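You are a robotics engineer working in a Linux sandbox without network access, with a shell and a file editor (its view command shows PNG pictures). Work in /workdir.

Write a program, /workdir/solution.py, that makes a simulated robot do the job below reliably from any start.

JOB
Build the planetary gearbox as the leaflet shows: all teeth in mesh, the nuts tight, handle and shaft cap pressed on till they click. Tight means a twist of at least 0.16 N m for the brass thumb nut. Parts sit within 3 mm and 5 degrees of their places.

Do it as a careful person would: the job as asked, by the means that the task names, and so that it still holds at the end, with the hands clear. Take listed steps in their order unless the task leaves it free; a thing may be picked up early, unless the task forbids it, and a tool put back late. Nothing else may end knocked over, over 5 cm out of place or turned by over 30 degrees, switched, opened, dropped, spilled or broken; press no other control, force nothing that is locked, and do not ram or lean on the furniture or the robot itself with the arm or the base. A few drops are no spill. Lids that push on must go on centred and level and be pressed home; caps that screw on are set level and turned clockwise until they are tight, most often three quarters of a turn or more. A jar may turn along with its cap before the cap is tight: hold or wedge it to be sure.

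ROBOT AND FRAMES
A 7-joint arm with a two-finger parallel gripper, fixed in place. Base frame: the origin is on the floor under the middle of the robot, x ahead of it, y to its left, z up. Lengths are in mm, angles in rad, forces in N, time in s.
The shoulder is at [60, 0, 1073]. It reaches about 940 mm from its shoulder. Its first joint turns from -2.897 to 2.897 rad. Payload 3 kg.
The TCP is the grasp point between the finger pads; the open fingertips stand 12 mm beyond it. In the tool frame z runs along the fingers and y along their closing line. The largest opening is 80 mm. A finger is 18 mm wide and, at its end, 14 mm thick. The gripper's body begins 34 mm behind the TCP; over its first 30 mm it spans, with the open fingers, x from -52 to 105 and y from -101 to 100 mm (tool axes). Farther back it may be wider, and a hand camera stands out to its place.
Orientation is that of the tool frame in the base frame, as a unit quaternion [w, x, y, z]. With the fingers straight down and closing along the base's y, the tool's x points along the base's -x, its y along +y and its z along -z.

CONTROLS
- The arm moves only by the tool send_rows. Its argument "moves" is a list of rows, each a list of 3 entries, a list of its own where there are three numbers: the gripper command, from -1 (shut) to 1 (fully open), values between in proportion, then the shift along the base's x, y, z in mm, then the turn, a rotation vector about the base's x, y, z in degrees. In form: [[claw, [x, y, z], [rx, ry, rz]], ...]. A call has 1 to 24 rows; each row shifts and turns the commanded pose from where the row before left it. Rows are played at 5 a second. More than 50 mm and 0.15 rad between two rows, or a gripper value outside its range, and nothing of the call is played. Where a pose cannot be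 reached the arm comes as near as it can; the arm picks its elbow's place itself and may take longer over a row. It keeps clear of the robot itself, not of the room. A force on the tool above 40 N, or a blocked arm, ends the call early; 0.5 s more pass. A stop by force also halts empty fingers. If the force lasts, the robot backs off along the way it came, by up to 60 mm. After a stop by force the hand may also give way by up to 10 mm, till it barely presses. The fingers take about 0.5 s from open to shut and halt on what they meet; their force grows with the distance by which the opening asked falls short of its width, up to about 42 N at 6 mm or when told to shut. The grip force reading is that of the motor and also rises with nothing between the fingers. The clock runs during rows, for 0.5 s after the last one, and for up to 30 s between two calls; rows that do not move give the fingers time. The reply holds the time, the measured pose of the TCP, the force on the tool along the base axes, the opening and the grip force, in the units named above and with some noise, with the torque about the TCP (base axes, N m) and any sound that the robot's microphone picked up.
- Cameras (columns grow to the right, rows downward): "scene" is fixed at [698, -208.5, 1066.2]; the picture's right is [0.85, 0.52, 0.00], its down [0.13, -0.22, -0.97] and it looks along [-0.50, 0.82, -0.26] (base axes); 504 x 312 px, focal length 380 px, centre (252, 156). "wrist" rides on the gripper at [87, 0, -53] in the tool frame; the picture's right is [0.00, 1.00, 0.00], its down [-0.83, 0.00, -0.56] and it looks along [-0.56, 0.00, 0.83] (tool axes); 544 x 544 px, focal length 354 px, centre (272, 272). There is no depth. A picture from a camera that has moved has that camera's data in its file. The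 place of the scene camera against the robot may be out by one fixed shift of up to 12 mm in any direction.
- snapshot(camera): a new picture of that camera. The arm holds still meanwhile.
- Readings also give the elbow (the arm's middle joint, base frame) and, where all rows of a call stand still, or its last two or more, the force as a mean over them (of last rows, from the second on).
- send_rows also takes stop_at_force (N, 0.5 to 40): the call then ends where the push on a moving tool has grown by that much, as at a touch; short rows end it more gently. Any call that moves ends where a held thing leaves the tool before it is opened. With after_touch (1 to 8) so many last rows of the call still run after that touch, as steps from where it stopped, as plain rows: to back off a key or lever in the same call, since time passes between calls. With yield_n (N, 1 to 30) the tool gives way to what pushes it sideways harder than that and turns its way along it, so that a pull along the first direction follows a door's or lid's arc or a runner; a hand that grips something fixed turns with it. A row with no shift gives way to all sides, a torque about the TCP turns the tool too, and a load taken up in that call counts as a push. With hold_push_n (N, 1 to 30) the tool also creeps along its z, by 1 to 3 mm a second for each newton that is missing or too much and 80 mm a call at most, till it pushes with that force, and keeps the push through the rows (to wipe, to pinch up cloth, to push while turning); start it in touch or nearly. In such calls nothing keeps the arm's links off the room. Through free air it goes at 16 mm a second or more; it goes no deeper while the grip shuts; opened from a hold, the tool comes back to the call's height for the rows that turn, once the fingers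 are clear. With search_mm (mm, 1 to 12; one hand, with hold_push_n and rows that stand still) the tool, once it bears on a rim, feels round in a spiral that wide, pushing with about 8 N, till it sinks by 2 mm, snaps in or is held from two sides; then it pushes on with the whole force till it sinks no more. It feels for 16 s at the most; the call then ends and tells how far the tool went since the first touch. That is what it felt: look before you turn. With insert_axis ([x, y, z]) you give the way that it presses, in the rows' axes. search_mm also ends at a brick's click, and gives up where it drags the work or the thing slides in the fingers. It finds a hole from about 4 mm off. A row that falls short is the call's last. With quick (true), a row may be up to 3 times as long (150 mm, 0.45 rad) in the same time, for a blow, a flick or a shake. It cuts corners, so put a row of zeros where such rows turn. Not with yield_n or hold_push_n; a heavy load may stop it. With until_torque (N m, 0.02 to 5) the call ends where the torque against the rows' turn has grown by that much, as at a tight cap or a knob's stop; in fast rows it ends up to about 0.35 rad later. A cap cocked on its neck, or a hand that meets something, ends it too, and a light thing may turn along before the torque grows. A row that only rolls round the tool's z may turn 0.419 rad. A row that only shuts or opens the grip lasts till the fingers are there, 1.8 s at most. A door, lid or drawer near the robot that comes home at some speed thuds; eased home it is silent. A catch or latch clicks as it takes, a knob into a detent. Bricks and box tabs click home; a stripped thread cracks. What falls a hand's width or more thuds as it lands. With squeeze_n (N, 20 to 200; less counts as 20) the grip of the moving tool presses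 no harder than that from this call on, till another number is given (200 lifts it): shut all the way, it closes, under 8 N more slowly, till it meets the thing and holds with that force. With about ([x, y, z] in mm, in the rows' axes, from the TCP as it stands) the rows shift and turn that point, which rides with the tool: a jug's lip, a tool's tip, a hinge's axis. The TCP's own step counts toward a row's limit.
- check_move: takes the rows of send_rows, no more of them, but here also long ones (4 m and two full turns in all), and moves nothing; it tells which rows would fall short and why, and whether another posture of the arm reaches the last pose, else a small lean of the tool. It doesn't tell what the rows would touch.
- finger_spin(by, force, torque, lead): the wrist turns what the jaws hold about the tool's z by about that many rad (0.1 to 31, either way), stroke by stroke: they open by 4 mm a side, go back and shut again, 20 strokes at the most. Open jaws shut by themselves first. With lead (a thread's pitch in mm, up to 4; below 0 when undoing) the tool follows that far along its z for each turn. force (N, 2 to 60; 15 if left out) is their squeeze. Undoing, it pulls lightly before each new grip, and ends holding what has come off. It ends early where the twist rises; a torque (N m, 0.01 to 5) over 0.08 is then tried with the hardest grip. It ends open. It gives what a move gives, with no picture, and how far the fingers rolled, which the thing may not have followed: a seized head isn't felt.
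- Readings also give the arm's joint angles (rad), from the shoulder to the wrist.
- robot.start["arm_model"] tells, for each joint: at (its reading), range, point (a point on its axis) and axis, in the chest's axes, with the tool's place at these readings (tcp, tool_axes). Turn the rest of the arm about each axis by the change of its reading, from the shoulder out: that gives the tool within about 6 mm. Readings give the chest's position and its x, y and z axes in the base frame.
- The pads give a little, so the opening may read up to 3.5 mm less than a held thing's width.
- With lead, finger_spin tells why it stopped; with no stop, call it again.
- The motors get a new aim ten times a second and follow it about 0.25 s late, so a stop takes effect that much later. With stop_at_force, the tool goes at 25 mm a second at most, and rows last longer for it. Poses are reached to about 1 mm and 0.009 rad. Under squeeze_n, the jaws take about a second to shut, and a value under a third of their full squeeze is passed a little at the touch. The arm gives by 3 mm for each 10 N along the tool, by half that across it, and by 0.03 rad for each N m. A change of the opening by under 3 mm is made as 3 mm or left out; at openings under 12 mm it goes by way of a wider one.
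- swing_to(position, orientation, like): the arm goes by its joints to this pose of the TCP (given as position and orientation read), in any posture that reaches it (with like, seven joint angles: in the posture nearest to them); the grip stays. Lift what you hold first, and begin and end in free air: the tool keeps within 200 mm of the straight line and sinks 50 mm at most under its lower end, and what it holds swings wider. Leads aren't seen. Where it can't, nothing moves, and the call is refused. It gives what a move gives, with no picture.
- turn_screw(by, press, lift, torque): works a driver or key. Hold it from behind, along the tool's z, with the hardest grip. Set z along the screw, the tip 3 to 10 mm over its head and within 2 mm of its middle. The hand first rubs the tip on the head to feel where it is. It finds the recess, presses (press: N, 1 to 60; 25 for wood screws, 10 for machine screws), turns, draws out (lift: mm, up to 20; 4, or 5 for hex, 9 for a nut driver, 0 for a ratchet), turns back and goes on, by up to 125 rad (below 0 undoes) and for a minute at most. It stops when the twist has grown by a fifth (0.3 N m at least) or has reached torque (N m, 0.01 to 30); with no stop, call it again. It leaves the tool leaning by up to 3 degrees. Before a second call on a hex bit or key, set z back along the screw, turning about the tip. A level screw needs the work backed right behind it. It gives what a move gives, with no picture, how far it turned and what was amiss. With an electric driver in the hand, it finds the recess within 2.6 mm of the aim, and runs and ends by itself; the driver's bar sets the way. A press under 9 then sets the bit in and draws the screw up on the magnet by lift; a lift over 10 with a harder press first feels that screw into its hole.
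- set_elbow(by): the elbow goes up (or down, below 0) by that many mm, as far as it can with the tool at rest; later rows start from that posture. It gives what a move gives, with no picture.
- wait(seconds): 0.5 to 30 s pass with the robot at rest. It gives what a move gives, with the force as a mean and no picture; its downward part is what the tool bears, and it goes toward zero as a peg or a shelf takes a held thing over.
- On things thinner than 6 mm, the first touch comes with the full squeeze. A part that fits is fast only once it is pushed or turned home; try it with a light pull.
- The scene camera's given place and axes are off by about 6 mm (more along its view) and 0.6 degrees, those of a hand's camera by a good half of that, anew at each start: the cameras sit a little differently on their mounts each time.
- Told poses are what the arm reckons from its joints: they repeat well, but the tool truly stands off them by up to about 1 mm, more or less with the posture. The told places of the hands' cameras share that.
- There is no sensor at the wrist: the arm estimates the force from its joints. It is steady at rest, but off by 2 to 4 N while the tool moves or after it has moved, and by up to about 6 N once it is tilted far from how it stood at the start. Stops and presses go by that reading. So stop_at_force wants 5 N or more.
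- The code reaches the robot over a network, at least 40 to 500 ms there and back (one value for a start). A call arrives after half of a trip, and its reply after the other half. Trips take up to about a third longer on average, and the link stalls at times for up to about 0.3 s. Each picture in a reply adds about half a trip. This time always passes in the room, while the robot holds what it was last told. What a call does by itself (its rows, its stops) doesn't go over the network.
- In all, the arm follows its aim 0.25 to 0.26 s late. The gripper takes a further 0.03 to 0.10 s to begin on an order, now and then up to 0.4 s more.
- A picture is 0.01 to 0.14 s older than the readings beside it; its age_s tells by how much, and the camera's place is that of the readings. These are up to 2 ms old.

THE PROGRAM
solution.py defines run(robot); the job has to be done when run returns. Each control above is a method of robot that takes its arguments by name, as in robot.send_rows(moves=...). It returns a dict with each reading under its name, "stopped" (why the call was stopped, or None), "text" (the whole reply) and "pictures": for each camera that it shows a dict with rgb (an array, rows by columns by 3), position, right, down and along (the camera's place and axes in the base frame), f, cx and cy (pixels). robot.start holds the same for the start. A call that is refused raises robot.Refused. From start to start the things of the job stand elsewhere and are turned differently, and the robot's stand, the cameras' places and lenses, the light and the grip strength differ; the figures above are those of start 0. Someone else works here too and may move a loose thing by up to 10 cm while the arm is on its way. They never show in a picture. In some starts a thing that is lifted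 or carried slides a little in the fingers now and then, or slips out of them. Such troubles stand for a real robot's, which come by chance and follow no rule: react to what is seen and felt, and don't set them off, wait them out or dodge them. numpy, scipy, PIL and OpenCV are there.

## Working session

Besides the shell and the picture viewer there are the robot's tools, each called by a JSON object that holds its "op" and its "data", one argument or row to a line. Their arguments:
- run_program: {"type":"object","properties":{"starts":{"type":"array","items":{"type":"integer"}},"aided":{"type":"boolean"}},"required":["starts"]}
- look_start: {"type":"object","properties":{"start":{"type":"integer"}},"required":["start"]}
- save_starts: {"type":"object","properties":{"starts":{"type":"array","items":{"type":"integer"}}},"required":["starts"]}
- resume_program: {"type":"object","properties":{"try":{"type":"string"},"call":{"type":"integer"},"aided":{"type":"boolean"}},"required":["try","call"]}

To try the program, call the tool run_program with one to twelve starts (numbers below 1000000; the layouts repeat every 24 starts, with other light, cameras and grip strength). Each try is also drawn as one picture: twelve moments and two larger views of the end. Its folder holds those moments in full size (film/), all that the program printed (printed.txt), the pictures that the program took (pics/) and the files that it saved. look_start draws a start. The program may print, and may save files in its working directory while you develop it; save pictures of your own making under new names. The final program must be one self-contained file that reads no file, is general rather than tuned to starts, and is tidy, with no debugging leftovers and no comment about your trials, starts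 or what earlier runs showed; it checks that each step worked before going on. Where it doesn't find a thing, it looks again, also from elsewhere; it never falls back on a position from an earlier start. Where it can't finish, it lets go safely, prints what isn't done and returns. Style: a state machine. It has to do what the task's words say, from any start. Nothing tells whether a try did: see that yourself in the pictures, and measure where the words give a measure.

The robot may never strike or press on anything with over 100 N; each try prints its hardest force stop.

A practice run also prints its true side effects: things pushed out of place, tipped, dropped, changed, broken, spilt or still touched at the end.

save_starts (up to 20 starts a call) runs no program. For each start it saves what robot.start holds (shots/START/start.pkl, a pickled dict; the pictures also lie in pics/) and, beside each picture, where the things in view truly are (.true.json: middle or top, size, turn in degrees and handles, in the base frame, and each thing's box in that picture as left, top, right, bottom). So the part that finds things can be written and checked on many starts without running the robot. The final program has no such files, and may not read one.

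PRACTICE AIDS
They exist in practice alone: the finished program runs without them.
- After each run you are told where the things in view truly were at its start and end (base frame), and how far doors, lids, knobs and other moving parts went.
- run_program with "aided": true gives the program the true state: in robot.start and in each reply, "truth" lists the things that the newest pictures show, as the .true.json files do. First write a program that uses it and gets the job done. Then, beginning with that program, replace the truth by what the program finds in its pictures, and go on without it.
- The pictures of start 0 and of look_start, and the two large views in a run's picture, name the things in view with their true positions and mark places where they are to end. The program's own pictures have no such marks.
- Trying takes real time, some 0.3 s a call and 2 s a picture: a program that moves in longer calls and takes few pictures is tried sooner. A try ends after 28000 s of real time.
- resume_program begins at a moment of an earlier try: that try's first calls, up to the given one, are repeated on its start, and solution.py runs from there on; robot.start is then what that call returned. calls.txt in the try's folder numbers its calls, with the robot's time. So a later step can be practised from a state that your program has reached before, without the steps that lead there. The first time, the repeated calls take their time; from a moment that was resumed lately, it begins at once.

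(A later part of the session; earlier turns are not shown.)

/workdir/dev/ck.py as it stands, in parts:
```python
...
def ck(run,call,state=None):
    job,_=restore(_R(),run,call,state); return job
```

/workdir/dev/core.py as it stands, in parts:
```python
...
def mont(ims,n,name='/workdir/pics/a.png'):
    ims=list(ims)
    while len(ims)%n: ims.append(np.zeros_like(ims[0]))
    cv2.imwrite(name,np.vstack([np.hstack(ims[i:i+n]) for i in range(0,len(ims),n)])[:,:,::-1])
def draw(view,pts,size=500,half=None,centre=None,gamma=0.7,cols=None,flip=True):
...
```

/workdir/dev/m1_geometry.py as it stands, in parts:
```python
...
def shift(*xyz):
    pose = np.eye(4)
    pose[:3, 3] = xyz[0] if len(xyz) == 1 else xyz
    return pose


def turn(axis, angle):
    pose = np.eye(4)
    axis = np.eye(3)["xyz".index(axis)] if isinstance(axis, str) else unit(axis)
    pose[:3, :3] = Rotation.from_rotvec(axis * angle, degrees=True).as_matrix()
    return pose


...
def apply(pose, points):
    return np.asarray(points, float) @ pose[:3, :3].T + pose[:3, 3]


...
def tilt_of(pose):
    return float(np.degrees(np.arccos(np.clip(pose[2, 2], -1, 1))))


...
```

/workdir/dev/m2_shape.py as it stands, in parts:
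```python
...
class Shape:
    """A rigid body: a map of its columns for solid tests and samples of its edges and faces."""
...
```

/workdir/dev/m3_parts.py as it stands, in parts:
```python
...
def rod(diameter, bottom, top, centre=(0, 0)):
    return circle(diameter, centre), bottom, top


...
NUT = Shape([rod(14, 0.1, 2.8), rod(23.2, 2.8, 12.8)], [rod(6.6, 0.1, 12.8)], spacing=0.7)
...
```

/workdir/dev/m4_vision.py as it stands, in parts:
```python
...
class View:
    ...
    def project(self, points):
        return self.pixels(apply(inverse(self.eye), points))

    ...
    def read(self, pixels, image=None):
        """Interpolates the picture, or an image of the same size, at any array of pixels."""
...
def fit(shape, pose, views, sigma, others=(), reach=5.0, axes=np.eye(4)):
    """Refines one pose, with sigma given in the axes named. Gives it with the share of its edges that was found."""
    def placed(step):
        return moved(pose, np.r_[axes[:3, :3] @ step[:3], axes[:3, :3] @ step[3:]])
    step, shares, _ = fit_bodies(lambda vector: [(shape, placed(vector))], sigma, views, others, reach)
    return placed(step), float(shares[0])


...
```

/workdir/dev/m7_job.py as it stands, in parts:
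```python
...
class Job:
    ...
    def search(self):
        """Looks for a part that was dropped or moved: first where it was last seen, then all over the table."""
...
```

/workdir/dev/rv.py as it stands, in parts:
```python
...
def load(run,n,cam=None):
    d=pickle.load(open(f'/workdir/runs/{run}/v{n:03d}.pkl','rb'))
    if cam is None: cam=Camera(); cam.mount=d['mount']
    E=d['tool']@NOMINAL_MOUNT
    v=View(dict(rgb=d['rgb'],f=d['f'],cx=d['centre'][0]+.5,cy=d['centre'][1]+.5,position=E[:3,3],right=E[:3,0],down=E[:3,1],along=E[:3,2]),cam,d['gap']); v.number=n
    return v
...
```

```bash
cd /workdir; cat dev/m4_vision.py dev/m4b_search.py
```

```text
# ----------------------------------------------------------------------------------------------
# Vision: pictures of the hand camera, and poses fitted to the edges in them.
# ----------------------------------------------------------------------------------------------

GAMMA, DARK = 2.2, 3.4
NOMINAL_MOUNT = shift(86.7, 0, -53.4) @ turn("y", -34.2) @ turn("z", 90)


class Camera:
    """Where a camera truly sits on the tool, and the colour that the grey table has in it."""

    def __init__(self):
        self.mount = NOMINAL_MOUNT.copy()
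        self.white = np.full(3, 128.0)


class View:
    """One picture of the hand camera, with the tool's pose, opening and load at that time."""

    def __init__(self, picture, camera, gap):
        self.rgb = np.array(picture["rgb"], np.uint8)
        self.camera, self.gap = camera, gap
        self.focal = picture["f"]
        self.centre = np.array([picture["cx"], picture["cy"]]) - 0.5
        told = shift(picture["position"])
        told[:3, :3] = Rotation.from_matrix(np.c_[picture["right"], picture["down"], picture["along"]]).as_matrix()
        self.tool = told @ inverse(NOMINAL_MOUNT)
        self.free, self.load = self._mask_fingers(), []

    @property
    def eye(self):
        return self.tool @ self.camera.mount

    def pixels(self, local):
        """Projects points that are given in the camera's frame."""
        return self.centre + self.focal * local[..., :2] / np.maximum(local[..., 2:], 1.0)

    def project(self, points):
        return self.pixels(apply(inverse(self.eye), points))

    def rays(self, pixels):
        flat = (np.asarray(pixels, float) - self.centre) / self.focal
        return unit(np.c_[flat, np.ones(len(flat))] @ self.eye[:3, :3].T)

    def inside(self, pixels, margin=3):
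        return np.all((pixels > margin) & (pixels < np.array(self.rgb.shape[1::-1]) - 1 - margin), -1)

    def read(self, pixels, image=None):
        """Interpolates the picture, or an image of the same size, at any array of pixels."""
        image = self.rgb if image is None else image
        flat = np.asarray(pixels, np.float32).reshape(-1, 2)
        count = len(flat)
        flat = np.vstack([flat, np.zeros((1024 - count % 1024, 2), np.float32)]).reshape(-1, 1024, 2)
        values = cv2.remap(image, flat, None, cv2.INTER_LINEAR, borderMode=cv2.BORDER_REPLICATE)
        return values.reshape((-1,) + image.shape[2:])[:count].reshape(np.shape(pixels)[:-1] + image.shape[2:])

    def contrast(self, pixels, normal):
        """How clear a step the picture has at the pixels, along the normals, from 0 to 1."""
        across, down = (self.read(pixels, image) for image in self._slopes())
        wanted = np.sum((across * normal[..., :1] + down * normal[..., 1:]) ** 2, -1)
        total = np.sum(across ** 2 + down ** 2, -1)
        return wanted ** 2 / ((total + 1e-9) * (total + 0.06 ** 2))

    def _softened(self):
        return cv2.GaussianBlur(self.rgb.astype(np.float32), (0, 0), 0.8)

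    @functools.lru_cache(maxsize=4)
    def _slopes(self):
        soft = self._softened()
        scale = 0.5 * (soft + soft.mean(2, keepdims=True)) + 25
        return [cv2.Sobel(soft, cv2.CV_32F, dx, 1 - dx) / 8 / scale for dx in (1, 0)]

    @functools.lru_cache(maxsize=4)
    def light(self):
        """The picture with its values in proportion to the light."""
        return (255 * (np.arange(256, dtype=np.float32) / 255) ** GAMMA)[self.rgb]

    @functools.lru_cache(maxsize=14)
    def _colours(self):
        """Hue, saturation and brightness of each pixel, as against the table."""
        soft = self._softened()
        red, green, blue = np.log(soft / self.camera.white.astype(np.float32) + 0.06).transpose(2, 0, 1)
        brightness = np.minimum(np.maximum(red, np.maximum(green, blue)), 0.8)
        brightness[(soft.min(2) > 225) & (self.camera.white.max() < 200)] = 1
        return np.array([np.degrees(np.arctan2(blue - green, red - green)), np.hypot(blue - green, red - green), brightness], np.float16)

    @functools.lru_cache(maxsize=40)
    def painted(self, paint):
        """How well each pixel agrees with a paint, from 0 to 255."""
        return (255 * paint(*self._colours().astype(np.float32))).astype(np.uint8)

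    def fingers(self):
        return [] if self.gap is None else [(FINGER, self.tool @ place) for place in finger_places(self.gap)]

    def _mask_fingers(self):
        free = np.zeros(self.rgb.shape[:2], np.uint8)
        free[2:-2, 2:-2] = 255
        for shape, pose in self.fingers():
            for outline, z0, z1, _ in shape.prisms:
                corners = np.vstack([np.c_[outline, np.full(len(outline), z)] for z in (z0, z1)])
                cv2.fillConvexPoly(free, cv2.convexHull(self.project(apply(pose, corners)).astype(np.int32)), 0)
        return cv2.erode(free, np.ones((5, 5), np.uint8))

    def shows(self, points):
        """Tells which points are in the picture and not behind the fingers."""
        local = apply(inverse(self.eye), points)
        return (self.read(self.pixels(local), self.free) > 127) & (local[..., 2] > 20)

    def sees(self, points, bodies):
        """Tells which points (base frame) are in the picture and not hidden by any of the bodies."""
        local = apply(inverse(self.eye), points)
        seen = self.inside(self.pixels(local)) & (local[:, 2] > 20)
        for shape, pose in bodies:
            back = inverse(pose)
            seen[seen] = ~shape.hides(apply(back, points[seen]), apply(back, self.eye[:3, 3]))
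        return seen


class Outline:
    """Samples of a body's edges in one view, and the steps in the picture that lie near them."""

    STEP = 0.5

    def __init__(self, view, pose, point, tangent, reach):
        self.view, self.point, self.reach = view, point, reach
        self.start = view.project(apply(pose, point))
        along = unit(view.project(apply(pose, point + 0.1 * tangent)) - self.start)
        self.normal = along[:, ::-1] * [1, -1]
        if reach:
            self._find_steps(along)

    @classmethod
    def of(cls, view, shape, pose, others=(), reach=5.0, most=500):
        """The outline made of those edges of a shape that the view shows."""
        sight = unit(apply(inverse(pose), view.eye[:3, 3]) - shape.point)
        first, second = np.sum(shape.first * sight, 1), np.sum(shape.second * sight, 1)
        contour = first * second <= 0
        index = np.nonzero(contour | (shape.sharp & (first > 0.15) & (second > 0.15)))[0]
        index = index[view.inside(view.project(apply(pose, shape.point[index])))]
        index = index[::1 + len(index) // (3 * most)]
        outside = shape.point[index] + 0.45 * unit(shape.first[index] + shape.second[index])
        index = index[view.sees(apply(pose, outside), [(shape, pose), *others, *view.fingers(), *view.load])]
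        index = index[::1 + len(index) // most]
        outline = cls(view, pose, shape.point[index], shape.tangent[index], reach)
        outline.index, outline.contour = index, contour[index]
        return outline

    def _find_steps(self, along):
        offsets = np.arange(-self.reach - 3, self.reach + 3.01, self.STEP)
        line = self.start[:, None] + self.normal[:, None] * offsets[:, None]
        profile = sum(self.view.read(line + along[:, None] * side, self.view.light()) for side in (-1.2, 0, 1.2)) / 3
        slope = ndimage.gaussian_filter1d(profile, 0.8 / self.STEP, axis=1, order=1, mode="nearest") / self.STEP
        middle = np.abs(offsets) < 3.1
        scale = 0.5 * (profile[:, middle].mean(1) + profile[:, middle].mean((1, 2))[:, None]) + DARK
        strength = np.linalg.norm(slope / scale[:, None], axis=2) / GAMMA
        left, here, right = strength[:, :-2], strength[:, 1:-1], strength[:, 2:]
        peak = (here > left) & (here >= right) & (np.abs(offsets[1:-1]) <= self.reach)
        exact = offsets[1:-1] + self.STEP * 0.5 * (left - right) / np.minimum(left - 2 * here + right, -1e-9)
        best = np.argsort(-here * peak, 1)[:, :5]
        self.offset = np.take_along_axis(exact * peak, best, 1)
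        self.strength = np.take_along_axis(here * peak, best, 1)

    def travel(self, pose, eye=None):
        """How far each edge sample has moved along its normal at another pose."""
        eye = self.view.eye if eye is None else eye
        return np.sum((self.view.pixels(apply(inverse(eye) @ pose, self.point)) - self.start) * self.normal, 1)

    def match(self, travel, spread):
        """Picks a step for each sample. Gives the distances to them and how far each is trusted."""
        miss = self.offset - travel[:, None]
        merit = self.strength ** 2 / (self.strength ** 2 + 0.07 ** 2) * np.exp(-0.5 * (miss / spread) ** 2)
        pick = np.argmax(merit * self.strength ** 0.5, 1)[:, None]
        return np.take_along_axis(miss, pick, 1)[:, 0], np.take_along_axis(merit, pick, 1)[:, 0]


def adjust(outlines, travels, sigma, spreads, value=None):
    """Robust least squares over a vector whose prior is zero; travels(value) moves the outlines."""
    sigma = np.asarray(sigma, float)
    value = np.zeros(len(sigma)) if value is None else value.copy()
    now = np.concatenate(travels(value))
    slopes = np.array([(np.concatenate(travels(value + 0.01 * e)) - now) / 0.01 for e in np.eye(len(sigma))]).T
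    for spread in spreads:
        matches = [outline.match(travel, spread) for outline, travel in zip(outlines, travels(value))]
        miss, trust = (np.concatenate([m[i] for m in matches]) for i in range(2))
        normal = (slopes.T * trust) @ slopes + np.diag(sigma ** -2.0)
        value += np.linalg.solve(normal, slopes.T @ (trust * miss) - value / sigma ** 2)
    return value


def fit_bodies(bodies, sigma, views, others=(), reach=5.0, most=500):
    """Fits the vector by which bodies(vector) places shapes. Gives it, and how much of each shape's edges was found."""
    value = np.zeros(len(sigma))
    for spread in (reach / 2, (reach / 2 + 0.7) / 2.5, 0.7):
        now = bodies(value)
        pairs = [(k, Outline.of(view, *now[k], [*now[:k], *now[k + 1:], *others], max(2.5, 2 * spread), most))
                 for k in range(len(now)) for view in views]

        def travels(vector):
            placed = bodies(vector)
            return [outline.travel(placed[k][1]) for k, outline in pairs]
        value = adjust([outline for _, outline in pairs], travels, sigma, spread * np.array([1.3, 1.1, 1, 0.9]), value)
    found = np.zeros((len(now), 2))
    for (k, outline), travel in zip(pairs, travels(value)):
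        found[k] += outline.match(travel, 0.8)[1].sum(), len(travel)
    return value, found[:, 0] / np.maximum(found[:, 1], 25), found[:, 1]


def fit(shape, pose, views, sigma, others=(), reach=5.0, axes=np.eye(4)):
    """Refines one pose, with sigma given in the axes named. Gives it with the share of its edges that was found."""
    def placed(step):
        return moved(pose, np.r_[axes[:3, :3] @ step[:3], axes[:3, :3] @ step[3:]])
    step, shares, _ = fit_bodies(lambda vector: [(shape, placed(vector))], sigma, views, others, reach)
    return placed(step), float(shares[0])


def scan(shape, poses, shifts, views, others=(), most=120):
    """Scores each of the poses under each of the shifts by the contrast along its edges."""
    scores = np.zeros((len(poses), len(shifts)))
    for score, pose in zip(scores, poses):
        count = 0
        for view in views:
            outline = Outline.of(view, shape, pose, others, 0, most)
            pixels = view.project(apply(pose, outline.point) + shifts[:, None])
            score += (view.contrast(pixels, outline.normal) * view.inside(pixels)).sum(1)
            count += len(outline.point)
        score /= max(count, 20)
    return scores


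def grid(reach, step):
    """Level shifts on a square grid, within a circle."""
    line = np.arange(-np.ceil(reach / step), np.ceil(reach / step) + 1) * step
    shifts = np.array([(x, y, 0) for x in line for y in line])
    return shifts[np.linalg.norm(shifts, axis=1) <= reach + step / 2]


def best_of(shape, poses, shifts, views, others=()):
    scores = scan(shape, poses, shifts, views, others)
    i, k = np.unravel_index(np.argmax(scores), scores.shape)
    return shift(shifts[k]) @ poses[i], float(scores[i, k])


def sight_fingers(camera, views):
    """Finds roughly where the camera sits from where the fingers show in the views."""
    best = np.zeros(3)
    for reach, step in ((13, 1.0), (1, 0.25)):
        line = np.arange(-reach, reach + 0.01, step)
        shifts = best + np.array(list(itertools.product(line, line, line)))
        scores = -0.002 * np.sum(shifts ** 2, 1)
        for view in views:
            point, tangent = (values[::2] for values in finger_edges(view.gap))
            pixels = view.pixels(apply(inverse(NOMINAL_MOUNT), point - shifts[:, None]))
            normal = Outline(view, view.tool, point, tangent, 0).normal
            scores += view.contrast(pixels, normal).sum(1) / len(views)
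        best = shifts[np.argmax(scores)]
    camera.mount = shift(best) @ NOMINAL_MOUNT


def calibrate(camera, views, foot):
    """Fits the camera's mount to the fingers and to the foot seen from several sides. Gives the foot's pose."""
    sigma = [5, 5, 1, 0.1, 0.1, 3] + [5, 5, 5, 0.5, 0.5, 0.5]
    start, value = foot, np.r_[np.zeros(6), difference(camera.mount, NOMINAL_MOUNT)]
    for spread in (4, 3, 2, 1.5, 1, 0.7, 0.7):
        bodies = [Outline.of(view, FOOT, foot, (), max(3, 2 * spread)) for view in views]
        fingers = [Outline(view, view.tool, *finger_edges(view.gap), 3) for view in views]

        def travels(v):
            mount = moved(NOMINAL_MOUNT, v[6:])
            return ([o.travel(moved(start, v[:6]), o.view.tool @ mount) for o in bodies]
                    + [o.travel(o.view.tool, o.view.tool @ mount) for o in fingers])
        value = adjust(bodies + fingers, travels, sigma, [spread] * 4, value)
        foot, camera.mount = moved(start, value[:6]), moved(NOMINAL_MOUNT, value[6:])
    return foot


# ----------------------------------------------------------------------------------------------
# Search: colour proposes places, a swarm of poses closes in on each, and the edges decide.
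# ----------------------------------------------------------------------------------------------

def plan_view(paint, views, centre, radius, height, step=2.0):
    """A level grid of points round a centre, and how much of a paint the views show on each."""
    line = np.arange(-radius, radius + 1, step)
    ground = np.dstack([*np.meshgrid(centre[0] + line, centre[1] + line), np.full((len(line),) * 2, height)])
    total, weight = np.zeros(ground.shape[:2]), np.full(ground.shape[:2], 1e-14)
    for view in views:
        local = apply(inverse(view.eye), ground)
        pixels = view.pixels(local)
        trust = view.read(pixels, view.free) * (local[..., 2] > 20) / np.sum(local ** 2, 2) ** 2
        total += view.read(pixels, view.painted(paint)) / 255 * trust
        weight += trust
    return ground, total / weight


def propose(kind, views, centre, radius, heights):
    """Points near a centre, at any of the heights, where a part's paint gathers; the likeliest first."""
    grounds, covers = zip(*(plan_view(kind.paint, views, centre, radius, height) for height in heights))
    responses = np.array([cv2.filter2D(cover, -1, kind.template) for cover in covers])
    best, layer = responses.max(0), responses.argmax(0)
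    peaks = np.argwhere((best == ndimage.maximum_filter(best, int(kind.shape.radius / 2) * 2 + 1)) & (best > 0.05))
    return [grounds[layer[peak]][peak] for peak in sorted(map(tuple, peaks), key=lambda peak: -best[peak])]


def colour_score(kind, poses, views):
    """For each pose: the paint on the part's faces less the paint just outside its contour."""
    rotation, origin = poses[:, :3, :3].astype(np.float32), poses[:, None, :3, 3].astype(np.float32)
    sums = np.zeros((4, len(poses)))
    for view in views:
        back = inverse(view.eye).astype(np.float32)
        turned, offset = (back[:3, :3] @ rotation).transpose(0, 2, 1), origin @ back[:3, :3].T + back[:3, 3]
        eye = -offset @ turned.transpose(0, 2, 1)
        sight = unit(eye - kind.shape.middle).astype(np.float32)[:, 0]
        facing = np.maximum(sight @ kind.outward.T, 0)
        contour = (sight @ kind.first.T) * (sight @ kind.second.T) < 0.02
        outside = kind.first + kind.second
        outside = unit(outside - (sight @ outside.T)[..., None] * sight[:, None])
        for row, points, weight in ((0, kind.skin, facing), (2, kind.rim + 2.2 * outside, contour)):
            pixels = view.pixels(points.astype(np.float32) @ turned + offset)
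            weight = weight * (view.read(pixels, view.free) > 127)
            sums[row] += np.sum(view.read(pixels, view.painted(kind.paint)) * weight, 1) / 255
            sums[row + 1] += np.sum(weight, 1)
    return sums[0] / (sums[1] + 3) - sums[2] / (sums[3] + 3)


def scatter(poses, middle, distance, angles, chance):
    """The poses, each shifted and turned about the part's middle at random."""
    count = len(poses)
    spin = Rotation.from_rotvec(chance.normal(size=(count, 3)) * angles, degrees=True)
    result = poses.copy()
    result[:, :3, :3] = spin.as_matrix() @ poses[:, :3, :3]
    result[:, :3, 3] += (poses[:, :3, :3] - result[:, :3, :3]) @ middle + chance.normal(size=(count, 3)) * distance
    return result


def swarm(kind, views, point, low, high):
    """The pose near a point, tilted from low to high, that best explains the part's paint, and its score."""
    chance, shape = np.random.default_rng(0), kind.shape
    count = 600 if kind.period or high > low else 200
    angles = np.c_[chance.uniform(0, 360, count), chance.uniform(low, high, count), chance.uniform(0, 360, count)]
    poses = np.tile(np.eye(4), (count, 1, 1))
    poses[:, :3, :3] = Rotation.from_euler("ZYZ", angles, degrees=True).as_matrix()
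    poses[:, :3, 3] = point - poses[:, :3, :3] @ shape.middle + chance.normal(size=(count, 3)) * (3 + shape.radius / 20)
    for size, kept in ((4, 24), (3, 20), (2.2, 14), (1.6, 10), (1.2, 6), (0.8, 4), (0.5, 3)):
        best = poses[np.argsort(-colour_score(kind, poses, views))[:kept]]
        angles = np.degrees(size / shape.reach) * np.array([high > low, high > low, 1])
        poses = np.vstack([best, scatter(np.repeat(best, 160 // kept, 0), shape.middle, size * 0.7, angles, chance)])
    scores = colour_score(kind, poses, views)
    return float(scores.max()), poses[np.argmax(scores)]


def nearest_views(views, point, count=3):
    """The views that show a point best."""
    views = [view for view in views if view.shows(point)]
    return sorted(views, key=lambda v: np.linalg.norm(v.eye[:3, 3] - point) * (1 + np.sum((v.project(point) / v.centre - 1) ** 4)))[:count]


def lowest(shape, pose):
    return float(apply(pose, shape.point[shape.sharp])[:, 2].min())


def sharpen(kind, pose, views, others, free):
    """Brings a rough pose onto the edges: first its place and turn, then all that is free."""
    shape = kind.shape
    shifts = (grid(2.4, 1.2)[:, None] + np.outer([-4, -2, 0, 2, 4], UP)).reshape(-1, 3)
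    angles = {30: range(0, 30, 5), 60: range(0, 60, 5)}.get(kind.period, range(0, 120, 2) if shape is RING else [0])
    if len(angles) > 1:
        pose, _ = best_of(shape, [pose @ turn("z", a) for a in angles], shifts[::3], views[:2], others)
    pose, _ = best_of(shape, [pose], shifts, views, others)
    tilt = 6 if free else 0.3
    return fit(shape, pose, views, [2, 2, 2, tilt, tilt, 6], others, 3.5)


def tidied(kind, pose):
    """The same part's pose with the needless freedom taken out: right way up, and its y axis level if it is round."""
    if kind.reversible and tilt_of(pose) > 90:
        pose = pose @ shift(2 * kind.shape.middle) @ turn("x", 180)
    if not kind.period and tilt_of(pose) > 1:
        pose = pose @ turn("z", bearing_of(pose[2, :2]))
    return pose


def recognise(kind, views, point, others, tumbled=False):
    """The best pose of a part near a point, and the share of its edges that the views show there."""
    attitudes = [(0, 0), (3, 28)]
    if kind.period <= 60:
        attitudes += [(90, 90)] + [(180, 180)] * (tumbled and not kind.reversible) + [(25, 90), (90, 170)] * tumbled
    elif tumbled:
        attitudes += [(25, 60)]
    best = 0.0, None, 0.0
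    for low, high in attitudes:
        colour, pose = swarm(kind, views, point, low, high)
        if colour > 0.22:
            pose, share = sharpen(kind, pose, views, others, high > low)
            merit = share - 0.05 * (high > low) - 0.02 * (low > 0)
            if merit > best[0] and colour_score(kind, pose[None], views)[0] > 0.15:
                best = merit, tidied(kind, pose), share
        if best[0] > 0.66 and not tumbled and kind.shape is not HANDLE or colour < 0.15 and not tumbled:
            break
    return best[1], best[2]


def hollowness(view, pose, height):
    """How much darker a part's end face is in its middle than near its rim."""
    middle, rim = (view.read(view.project(apply(pose, [polar(r, a, height) for r in radii for a in range(0, 360, 30)])))
                   for radii in ((0.8, 1.8), (5.2, 6.0)))
    return float(np.log((np.median(rim.mean(1)) + 5) / (np.median(middle.mean(1)) + 5)))
```

```bash
cd /workdir; cat dev/m4c_clutter.py dev/build.py dev/ck.py; ls dev
```

```text
# ----------------------------------------------------------------------------------------------
# The surroundings: the leaflet and the cloth to keep clear of, the boards to put things down on.
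# ----------------------------------------------------------------------------------------------

TABLE, BOARD = 740.0, 8.0


def stereo_points(views):
    """Points of anything with a pattern, from features that two views share."""
    sift, points = cv2.SIFT_create(900, contrastThreshold=0.015), [np.zeros((0, 3))]
    features = [sift.detectAndCompute(view.rgb.mean(2).astype(np.uint8), view.free) for view in views]
    for (a, (spots_a, marks_a)), (b, (spots_b, marks_b)) in itertools.combinations(zip(views, features), 2):
        base = b.eye[:3, 3] - a.eye[:3, 3]
        if len(spots_a) < 2 or len(spots_b) < 2 or not 50 < np.linalg.norm(base) < 330:
            continue
        pairs = [m for m, n in cv2.BFMatcher().knnMatch(marks_a, marks_b, k=2) if m.distance < 0.8 * n.distance]
        if pairs:
            ray_a = a.rays([spots_a[m.queryIdx].pt for m in pairs])
            ray_b = b.rays([spots_b[m.trainIdx].pt for m in pairs])
            normal = np.cross(ray_a, ray_b)
            length = np.sum(np.cross(base, ray_b) * normal, 1) / (np.sum(normal ** 2, 1) + 1e-12)
            good = (np.abs(unit(normal) @ base) < 2) & (length > 80) & (length < 800)
            points.append(a.eye[:3, 3] + ray_a[good] * length[good, None])
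    return np.vstack(points)


def leaflet_points(views, table):
    """Points on the steep printed sheet that stands on the table, if the views show one."""
    points = stereo_points(views)
    points = points[points[:, 2] > table + 15]
    chance, best = np.random.default_rng(0), points[:0]
    for _ in range(1500 if len(points) > 15 else 0):
        a, b, c = points[chance.choice(len(points), 3, replace=False)]
        normal = np.cross(b - a, c - a)
        near = points[np.abs((points - a) @ unit(normal)) < 4]
        if np.linalg.norm(normal) > 1000 and 0.2 < abs(unit(normal)[2]) < 0.75 and len(near) > len(best):
            best = near
    if len(best) < 15:
        return points[:0]
    middle = best.mean(0)
    normal = np.linalg.svd(best - middle, full_matrices=False)[2][2]
    along = unit(np.cross(UP, normal))
    upward = np.cross(normal, along)
    left, right = np.percentile((best - middle) @ along, [1, 99])
    spare = max(50, 420 - (right - left))
    across, up = np.meshgrid(np.arange(left - spare, right + spare, 8), np.arange(0, 310, 8))
    bottom = middle + upward * (table - middle[2]) / upward[2]
    return bottom + across.reshape(-1, 1) * along + up.reshape(-1, 1) * upward


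def patches(cover, smallest):
    """The connected patches of a plan view that have at least so many cells."""
    labels, count = ndimage.label(ndimage.binary_opening(cover > 0.5, iterations=2))
    return [labels == k for k in range(1, count + 1) if np.sum(labels == k) >= smallest]


class Surroundings:
    """What the survey shows of the table besides the parts."""

    def __init__(self, views, foot):
        self.table = foot[2, 3]
        self.leaflet = leaflet_points(views, self.table)
        ground, cover = plan_view(CLOTH, views, foot[:3, 3], 660, self.table + 10, 4)
        heaps = [np.zeros((0, 3))]
        for patch in patches(cover, 420):
            height = np.minimum(25 + 8 * ndimage.distance_transform_edt(ndimage.binary_closing(patch, iterations=3)), 115)
            heaps.append((ground + height[..., None] * UP)[patch][::3])
        self.cloth = np.vstack(heaps)
        ground, cover = plan_view(wood, views, foot[:3, 3], 660, self.table + BOARD, 4)
        boards, room = np.zeros(cover.shape, np.uint8), np.zeros(cover.shape)
        for patch in patches(cover, 1200):
            corners = cv2.boxPoints(cv2.minAreaRect(np.argwhere(patch)[:, ::-1].astype(np.int32)))
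            cv2.fillConvexPoly(boards, np.round(corners).astype(np.int32), 1)
            room += 4 * ndimage.distance_transform_edt(patch)
        self.boards = ground[::2, ::2][boards[::2, ::2] > 0] - 2.5 * UP
        self.spots, self.room = ground[::3, ::3][room[::3, ::3] > 20], room[::3, ::3][room[::3, ::3] > 20]
        self.points = np.vstack([self.leaflet, self.cloth, self.boards])

    def covers(self, point):
        """Tells whether a point lies under the leaflet or the cloth."""
        tall = np.vstack([self.leaflet[self.leaflet[:, 2] > self.table + 10], self.cloth[self.cloth[:, 2] > self.table + 55]])
        return bool(np.any(np.linalg.norm(tall[:, :2] - point[:2], axis=1) < 9))
"""build.py [extra.py ...] -> /workdir/solution.py (dev build);  build.py final -> clean build"""
import glob,sys,re
final=sys.argv[1:]==['final']
src=''.join(open(f).read() for f in sorted(glob.glob('/workdir/dev/m[0-9]*_*.py')))
if final:
    src=''.join(l for l in src.splitlines(True) if not l.rstrip().endswith('# dev'))
    src=re.sub(r'return keep\((.*)\)\n',r'return \1\n',src)
elif sys.argv[1:2]==['resume']:
    src+='\n'+open('/workdir/dev/devhead.py').read()+f'''
def run(robot):
    job,first=restore(_Counted(robot),{sys.argv[2]!r},{int(sys.argv[3])}); job.first=first
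    experiment(job)
def experiment(job): job.run()
'''+''.join('\n'+open(f).read() for f in sys.argv[4:])
else:
    src+='\n'+open('/workdir/dev/devhead.py').read()+''.join('\n'+open(f).read() for f in sys.argv[1:])
compile(src,'solution.py','exec')
open('/workdir/solution.py','w').write(src); print(len(src.splitlines()),'lines')
"""helpers: load a checkpoint offline"""
exec(open('/workdir/dev/rv.py').read().split("if __name__")[0])
exec(open('/workdir/dev/devhead.py').read())
def note(*a):
    if VERB[0]: print(*a)
VERB=[0]
def mark(*a): pass
class _R:
    class Refused(Exception): pass
def ck(run,call,state=None):
    job,_=restore(_R(),run,call,state); return job
build.py
cal0.pkl
ck.py
colstat.py
core.py
devhead.py
fit0.pkl
label.py
labels.pkl
lg.py
lib0.py
m1_geometry.py
m2_shape.py
m3_parts.py
m4_vision.py
m4b_search.py
m4c_clutter.py
m5_arm.py
m6_plan.py
m7_job.py
mon.sh
mont.py
rv.py
shapefit.py
t1.py
t10.py
t11.py
t12.py
t13.py
t14.py
t15.py
t16.py
t17.py
t18.py
t19.py
t2.py
t3.py
t4.py
t5.py
t6.py
t7.py
t8.py
t9.py
x1.py
x2.py
x3.py
x4.py
x5.py
x6.py
x7.py
x8.py
```

```bash
cd /workdir; cat dev/devhead.py dev/x7.py dev/x8.py dev/lg.py dev/rv.py; cp -r dev dev_bak023; du -sh runs; df -h . | tail -1
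```

```text
import pickle as _pickle
_LOG=[None]; VIEWS=[]
np.set_printoptions(precision=2,suppress=True,linewidth=200)
def note(*a):
    if _LOG[0] is None: _LOG[0]=open('log.txt','a')
    print(*a,file=_LOG[0],flush=True)
def brief(r):
    skip=('clock','position','orientation','force','ft_torque','finger_gap','gripper_force','joint angles','elbow','chest','joints allow')
    extra=[l for l in r['text'].split('\n') if not l.startswith(skip) and l.strip()]
    return 't%.1f p%s F%s T%s gap%.1f q7 %.2f %s'%(r['clock'],r['position'],r['force'],r['ft_torque'],r['finger_gap'],r['joint angles'][6],' | '.join(extra)[:600])
def keep(view):
    view.number=len(VIEWS); VIEWS.append(0)
    _pickle.dump(dict(rgb=view.rgb.astype(np.uint8),tool=view.tool,gap=view.gap,f=view.focal,centre=view.centre,mount=view.camera.mount),open('v%03d.pkl'%view.number,'wb'))
    note('VIEW',view.number)
    return view
def mark(view,tag,bodies):
    _pickle.dump((view.number,view.camera.mount,[([k for k,v in globals().items() if v is s and k.isupper()][0],p) for s,p in bodies]),open('m%03d_%s.pkl'%(view.number,tag),'wb'))
CALLS=[0]
class _Counted:
    def __init__(s,robot): s._r=robot; s.start=robot.start; s.Refused=robot.Refused
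    def __getattr__(s,name):
        f=getattr(s._r,name)
        def g(**k):
            r=f(**k); CALLS[0]+=1; return r
        return g
def _named():
    d={'S'+k:v for k,v in globals().items() if isinstance(v,Shape) and k.isupper()}; d.update({'K'+k:v for k,v in KINDS.items()}); return d
def checkpoint(job,state):
    ids={id(v):k for k,v in _named().items()}; ids[id(job.robot)]='robot'
    if job.room is not None and not getattr(job.room,'_saved',0):
        _pickle.dump(job.room.__dict__,open('room.pkl','wb')); job.room._saved=1
    if job.room is not None: ids[id(job.room)]='room'
    classes={id(v):'C'+k for k,v in globals().items() if isinstance(v,type)}
    class P(_pickle.Pickler):
        def persistent_id(s,o): return ids.get(id(o)) or (classes.get(id(o)) if isinstance(o,type) and o.__module__==Job.__module__ else None)
    reply=job.arm.reply; job.arm.reply={k:v for k,v in reply.items() if k not in('pictures','truth')}
    try: P(open('c%04d_%s.pkl'%(CALLS[0],state.__name__),'wb')).dump(({k:v for k,v in job.__dict__.items() if not callable(v) or k=='robot'},state.__name__,len(VIEWS)))
    except Exception as e: note('no checkpoint',e)
    job.arm.reply=reply
def restore(robot,run,call,state=None):
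    import glob
    names=_named(); names['robot']=robot
    room=Surroundings.__new__(Surroundings); room.__dict__=_pickle.load(open(f'/workdir/runs/{run}/room.pkl','rb')); room._saved=0; names['room']=room
    class U(_pickle.Unpickler):
        def persistent_load(s,k): return globals()[k[1:]] if k[0]=='C' else names[k]
    import os
    f=sorted(glob.glob(f'/workdir/runs/{run}/c{call:04d}_{state or "*"}.pkl'),key=os.path.getmtime)[0]
    d,name,views=U(open(f,'rb')).load()
    job=Job.__new__(Job)
    try: Job.__init__(job,type('R',(),{'start':dict(d['arm'].reply,arm_model={'point':[[60,0,0]]})})())
    except Exception as e: pass
    job.__dict__.update(d); CALLS[0]=call; VIEWS[:]=[0]*views
    return job,getattr(job,name,None)
def run(robot):
    Job(_Counted(robot)).run()
import time as _time
class Trial(Job):
    def choose(self):
        note("REAL",_time.time(),_time.process_time())
        b=self.box
        if b.step.kind.shape is NUT and b.steps[b.done-1].kind.shape is NUT:
            b.steps=[s for k,s in enumerate(b.steps) if k<b.done or s.kind.shape is not NUT]
        return Job.choose(self)
    def start(self):
        b=self.box
        if b.step.kind.shape is BEARING and b.step.angle==240 and not getattr(self,'tried',0):
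            self.tried=1; a=90*(int(b.foot[0,3])%4)
            d=b.foot[:3,:3]@polar(1.8,b.angle+240+a); note("TEST OFFSET",a,d)
            self.arm.trim(shift(d)@shift(0,0,self.left())@self.seated_tool); self.seated_tool=shift(d)@self.seated_tool; self.misses=1
            note("AIMED",difference(self.arm.pose,self.seated_tool))
        return Job.start(self)
    def tighten(self):
        note("REAL",_time.time())
        r=Job.tighten(self)
        note("REAL",_time.time())
        arm=self.arm
        if arm.posture(arm.pose)[3]<-60: arm.roll(arm.aim,0,-60,arm.opening)
        arm.call("wait",seconds=0.6); arm.grip(0); arm.call("wait",seconds=0.6)
        for k in range(4):
            arm.play([arm.aim@turn("z",2.5)]*3)
        arm.grip(self.width+10); arm.call("wait",seconds=0.6)
        return r
def run(robot):
    Trial(_Counted(robot)).run()
import time as _time
def nuts(job,tag):
    r=job.robot.snapshot(camera="scene")
    p=job.arm.pose[:3,3]
    for t in r.get("truth") or []:
        if 'nut' in str(t) : 
            m=t.get('middle') or t.get('top')
            if m is None or np.hypot(m[0]-p[0],m[1]-p[1])<20: note("TRUTH",tag,t)
def twist(job,tag,n=3):
    T=[job.robot.wait(seconds=0.5)["ft_torque"][2] for _ in range(n)]
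    note("TWIST",tag,round(float(np.mean(T)),3),T,"q7",job.arm.reply["joint angles"][6],"gap",job.arm.gap,job.arm.reply["gripper_force"])
class Trial(Job):
    def detect(self,kind,*a,**k):
        return Job.detect(self,kind,*a,**k)
    def choose(self):
        note("REAL",_time.time(),_time.process_time())
        b=self.box
        b.steps=[s for s in b.steps if s.kind.shape is NUT]
        if b.done==len(b.steps): return self.withdraw
        return Job.choose(self)
    def check(self):
        return self.finish(self.box.seat(self.box.step))
    def spin(self):
        nuts(self,"before spin")
        return Job.spin(self)
    def tighten(self):
        arm=self.arm
        note("REAL",_time.time()); nuts(self,"after spin")
        for _ in range(4):
            reply = arm.call("finger_spin", by=25, force=15, torque=(0.25,0.4,0.25)[self.box.done], lead=PITCH)
            nuts(self,"after finger_spin")
            if reply["stopped"] or self.left() < -5: break
        arm.opening=arm.gap
        note("REAL",_time.time())
        r=arm.posture(arm.pose)[3]
        if r<20: arm.roll(arm.aim,0,r-20,arm.opening)
        twist(self,"open"); arm.grip(0); twist(self,"shut"); nuts(self,"shut")
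        for a in (1,1,2,2,4,5,10,15,20,30):
            arm.play([arm.aim@turn("z",a*k/4) for k in (1,2,3,4)]); twist(self,"by %d"%a); nuts(self,"by %d"%a)
        arm.grip(self.width+10); twist(self,"open"); nuts(self,"open")
        return self.retreat
def run(robot):
    Trial(_Counted(robot)).run()
"""lg.py RUN [from_call to_call] : compact log. Without a range: one line per part attempt."""
import sys,re
L=open(f'/workdir/runs/{sys.argv[1]}/log.txt').read().split('\n')
if len(sys.argv)==2:
    out='';last=None
    for l in L:
        if l.startswith('====='):
            w=l.split()
            if w[1]=='choose' or last is None: out+=f'\n{w[-1]:>4} t{float(w[3]):.0f} {w[2]}:'
            else: out+=' '+w[1][:5]
            last=w[1]
        elif l.startswith('SETBACK'): out+=' <'+l[8:30]+'>'
        elif l.startswith('DROPPED'): out+=' !DROP'
        elif 'thud' in l: out+=' (thud)'
        elif 'out of reach' in l: out+=' (reach)'
    print(out)
else:
    a,b=int(sys.argv[2]),int(sys.argv[3]); on=False; full='-v' in sys.argv
    for l in L:
        if l.startswith('====='): on=a<=int(l.split()[-1])<b
        if not on or l.startswith('   miss'): continue
        if l.startswith('send_rows'):
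            if not full and 'hold_push' not in l and re.search(r'q7 \S+ *(mean force.*)?$',l): continue
            l=re.sub(r"'insert_axis': \[.*?\]|'yield_n': 2, |mean force: \[.*?\]|send_rows | T\[.*?\]",'',l)
        print(re.sub(r' +',' ',re.sub(r'(\.\d\d)\d+',r'\1',l.replace('np.float64','')))[:230])
"""rv.py RUN tag... : montage of marks (e.g. 017_hover) or plain views (17)"""
exec(open('/workdir/dev/core.py').read())
def load(run,n,cam=None):
    d=pickle.load(open(f'/workdir/runs/{run}/v{n:03d}.pkl','rb'))
    if cam is None: cam=Camera(); cam.mount=d['mount']
    E=d['tool']@NOMINAL_MOUNT
    v=View(dict(rgb=d['rgb'],f=d['f'],cx=d['centre'][0]+.5,cy=d['centre'][1]+.5,position=E[:3,3],right=E[:3,0],down=E[:3,1],along=E[:3,2]),cam,d['gap']); v.number=n
    return v
def marks(run,n):
    return [(f.split('_')[-1][:-4],)+pickle.load(open(f,'rb')) for f in sorted(glob.glob(f'/workdir/runs/{run}/m{n:03d}_*.pkl'))]
def panel(run,n,size=440,half=None,dots=True):
    v=load(run,n); ms=marks(run,n); pts=[];cols=[];centre=np.array([272,272.]);h=272
    if ms:
        _,_,mount,bodies=ms[-1]; v.camera.mount=mount; bodies=[(globals()[k],p) for k,p in bodies]
        for i,(S,P) in enumerate(bodies):
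            if not dots: break
            o=Outline.of(v,S,P,bodies[:i]+bodies[i+1:],reach=3,most=260 if S.radius<30 else 500)
            if len(o.start): m,t=o.match(0*o.start[:,0],.8); pts+=list(o.start); cols+=[(0,255,0) if a>.25 else (255,0,255) for a in t]
        S,P=bodies[-1]; centre=v.project(apply(P,S.middle)); h=half or np.clip(S.radius*7+40,110,272)
        if h>=272: centre=np.array([272,272.])
    im=draw(v,np.array(pts+[[-99,-99]]),size,half=h,centre=centre,cols=cols+[(0,0,0)])
    cv2.putText(im,f'{n} '+(ms[-1][0] if ms else ''),(4,16),0,.55,(255,255,255),2); return im
if __name__=='__main__':
    run=sys.argv[1]; a=sys.argv[2:]; dots='-n' not in a; half=272 if '-w' in a else None
    ns=[int(x) for x in a if x[0]!='-']
    k=3 if len(ns) in(1,2,3,5,6,9) else 4
    mont([panel(run,n,440 if k==3 else 330,half,dots) for n in ns],min(k,len(ns)))
3.4G	runs
/dev/vda        252G  4.8G   77G   6% /
```

View /workdir/start0/pics/000_scene.png

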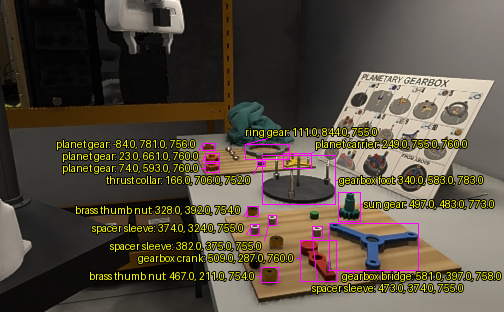

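```bash
cd /workdir; cat runs/*/log.txt | grep -o "heard: [^|]*" | sort | uniq -c | sort -rn | head -20; cat > /tmp/slips.py <<'E'
import glob,re,numpy as np
for f in sorted(glob.glob('/workdir/runs/0*/log.txt')):
    L=open(f).read().split('\n'); foot=None; t0=None; p0=None; state=None; n=0
    out=[]
    for i,l in enumerate(L):
        if l.startswith('FOOT'):
            foot=np.array([float(x) for x in re.search(r'\[(.*?)\]',l).group(1).split()])
        if l.startswith('====='):
            w=l.split(); state=w[1]; name=w[2]
            if state=='carry' and prev=='take': t0=float(w[3]); n+=1; p0=lastp
            prev=state
        m=re.search(r' t([\d.]+) p\[(.*?)\]',l)
        if m: lastp=np.array([float(x) for x in m.group(2).split(',')]); lastt=float(m.group(1))
        if 'left the tool' in l and foot is not None:
            out.append(f"   {name:8s} {state:8s} dt {lastt-(t0 or 0):5.1f} z {lastp[2]-740:4.0f} from foot {np.linalg.norm(lastp[:2]-foot[:2]):4.0f} from pick {np.linalg.norm(lastp[:2]-p0[:2]) if p0 is not None else -1:4.0f}")
    if n: print(f.split('/')[3],'carries',n); print('\n'.join(out)) if out else 0
E
python /tmp/slips.py
```

```text
      4 heard: snap
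      1 heard: pop
008_start3 carries 7
   collar   carry    dt   2.0 z   86 from foot  158 from pick   85
   carrier  carry    dt   2.1 z  117 from foot  158 from pick   37
   bearing  set_down dt  51.0 z   74 from foot  206 from pick  141
008_start5 carries 5
021_start3 carries 9
   bearing  take     dt  48.5 z   38 from foot  275 from pick  100
   bearing  carry    dt   1.4 z   77 from foot  162 from pick   16
   bearing  carry    dt   1.0 z   39 from foot  177 from pick    0
021_start5 carries 20
022_start0 carries 4
022_start1 carries 2
022_start2 carries 20
   planet   carry    dt   2.0 z   90 from foot  229 from pick  106
022_start4 carries 5
022_start6 carries 21
   bearing  carry    dt   2.6 z   80 from foot  171 from pick  150
   planet   carry    dt   2.5 z  120 from foot  104 from pick  172
   crank    carry    dt   1.6 z   53 from foot  305 from pick   44
022_start7 carries 9
023_start2 carries 3
   nut      carry    dt   2.4 z  110 from foot   97 from pick  125
023_start6 carries 3
023_start7 carries 3
```

```bash
cd /workdir; python dev/lg.py 023_start2; grep -n "DROPPED" -A60 runs/023_start2/log.txt | grep -v "miss\|send_rows" | cut -c1-220 | head -40; grep -h "heard" runs/*/log.txt | cut -c1-420
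```

```text
   0 t0 None: surve
  34 t52 collar: appro take carry !DROP searc <it cannot be found>
  50 t95 nut: appro take carry align align lower spin tight retre check
 153 t317 nut: appro take carry align align lower spin tight retre check
 263 t763 nut: withd repor
116:DROPPED
117-===== search nut 86.3 call 44
118-SETBACK it cannot be found
121-VIEW 19
124-VIEW 20
127-VIEW 21
128-BOX True [-0.13  0.29  0.06  0.    0.   -0.01  0.    0.    0.  ] [0.84] angle 60.0 tip [0. 0. 0.]
129-  seen nut [599.3 145.6 748.5] 0.7902694399078108 (array([599.32, 145.8 , 738.19]), 0, np.True_)
130-DETECT nut [(array([599.32, 145.8 , 738.19]), 0)]
131-===== choose nut 95.0 call 50
132-REAL 1798680799.1201742 22.696633723
133-PLAN nut (np.float64(2.1), array([483.52,   8.84, 764.9 ,  -6.84,  -0.04,   0.05]))
134-PLAN nut (np.float64(2.1), array([432.46,   1.88, 764.37,  -3.57,   0.04,  -0.15]))
135-PLAN nut None
136-===== approach nut 95.0 call 50
139-VIEW 22
140-RESIGHT [-0.28  0.15 -0.25 -0.19  0.13 -0.  ] 0.7541810131524433 [0.67]
147-VIEW 23
148-DOWN [-0.32  0.   -0.12 -0.39  0.25 -0.  ] 0.7086275834933418 [491.84  14.14 748.76]
151-===== take nut 109.0 call 57
156-===== carry nut 111.8 call 59
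159-===== align nut 115.7 call 60
160-VIEW 24
161-BOX True [ 0.09 -0.27  0.18  0.   -0.   -0.01  0.    0.    0.  ] [0.76] angle 60.0 tip [0. 0. 0.]
162-HELD [-0.22 -0.02  0.56 -0.04 -0.62  0.  ] 0.8164694669724872
163-OFFSET [  0.28   0.82  30.06   0.61  -0.19 -79.97] drop 0.0
166-===== align nut 119.4 call 62
167-VIEW 25
168-BOX True [ 0.02 -0.01  0.12  0.01 -0.01 -0.07  0.    0.    0.  ] [0.77] angle 60.0 tip [0. 0. 0.]
169-HELD [-0.02  0.01  0.47  0.03  0.14 -0.  ] 0.7799587794226752
170-OFFSET [ 0.84  0.51 31.4  -0.77 -0.01 -0.2 ] drop 0.0
send_rows {'hold_push_n': 23, 'yield_n': 2, 'insert_axis': [0.0018624596325884687, 0.0012743236299316832, -0.999997453668459]} t992.9 p[656.3, 244.9, 842.7] F[-1.3, -0.2, 22.5] T[-0.01, -0.1, 0.06] gap0.0 q7 0.06 mean force: [-2.89, -1.22, 20.27] | heard: snap
send_rows {'hold_push_n': 23, 'yield_n': 2, 'insert_axis': [0.0015011904735441819, 0.0005200883363260518, -0.9999987379668455]} t1123.2 p[692.6, 273.2, 844.7] F[-0.5, 1.0, 23.5] T[-0.04, 0.1, -0.11] gap0.0 q7 0.08 mean force: [0.83, 1.08, 17.95] | heard: snap
send_rows {'hold_push_n': 30, 'yield_n': 2, 'insert_axis': [0.0015011904735441819, 0.0005200883363260518, -0.9999987379668455]} t1126.3 p[695.9, 275.8, 840.5] F[3.6, 1.4, 27.2] T[-0.19, 0.04, -0.04] gap0.0 q7 0.09 mean force: [2.21, 1.3, 28.14] | heard: pop
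send_rows {'hold_push_n': 23, 'yield_n': 2, 'insert_axis': [-0.0007942855505957576, 0.0009365773920971616, -0.9999992459663426]} t1027.5 p[365.6, 478.6, 842.2] F[-2.9, -0.4, 23.6] T[-0.23, -0.07, 0.11] gap0.0 q7 0.14 mean force: [-3.88, -1.39, 21.02] | heard: snap
send_rows {'hold_push_n': 23, 'yield_n': 2, 'insert_axis': [-0.0008319552903789093, 0.0005708775468205521, -0.9999994909744814]} t1136.3 p[388.5, 513.3, 848.6] F[-1.7, 0.9, 22.7] T[-0.41, -0.28, 0.03] gap0.0 q7 0.12 mean force: [-1.94, -0.88, 19.65] | heard: snap
```

```bash
cd /workdir; cat > /tmp/a.py <<'E'
exec(open('/workdir/dev/ck.py').read())
job=ck('023_start2',50,'choose')
vs=[load('023_start2',n,job.arm.camera) for n in (19,20,21)]
nuts=[p for p in job.loose if p.kind.name=='nut']
ims=[]
p=nuts[-1].pose
for v in vs: ims.append(draw(v,np.array([[-99,-99]]),330,half=55,centre=v.project(apply(p,[0,0,7]))))
v2=load('023_start2',22,job.arm.camera)
ims.append(draw(v2,np.array([[-99,-99]]),330,half=70,centre=v2.project(np.array([491.8,14.1,755]))))
mont(ims,4)
fl=lambda p:p@shift(0,0,15.6)@turn('x',180)
BOSS=Shape([rod(14,0.1,2.8)],[rod(6.6,0.1,2.8)],spacing=0.5)
for name,pose,views in (('dropped',p,vs),('upright',shift(491.8,14.1,748.5),[v2])):
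    for q in (pose,fl(pose)):
        r,s=fit(NUT,q,views,[2,2,2,.3,.3,.01],[],3.5); print(name,r[:3,3],round(tilt_of(r)),s, fit(BOSS,r,views,[.1,.1,.1,.1,.1,.01],[],3)[1])
E
python /tmp/a.py
```

```text
dropped [599.29 145.8  738.2 ] 0 0.7883894907075069 0.29368198636062326
dropped [599.32 145.79 753.71] 180 0.71361754172744 0.5039313714043447
upright [491.87  14.29 748.61] 0 0.7534918353506341 0.11086766727965677
upright [491.87  14.31 764.23] 180 0.5000367305746818 0.1712249038267506
```

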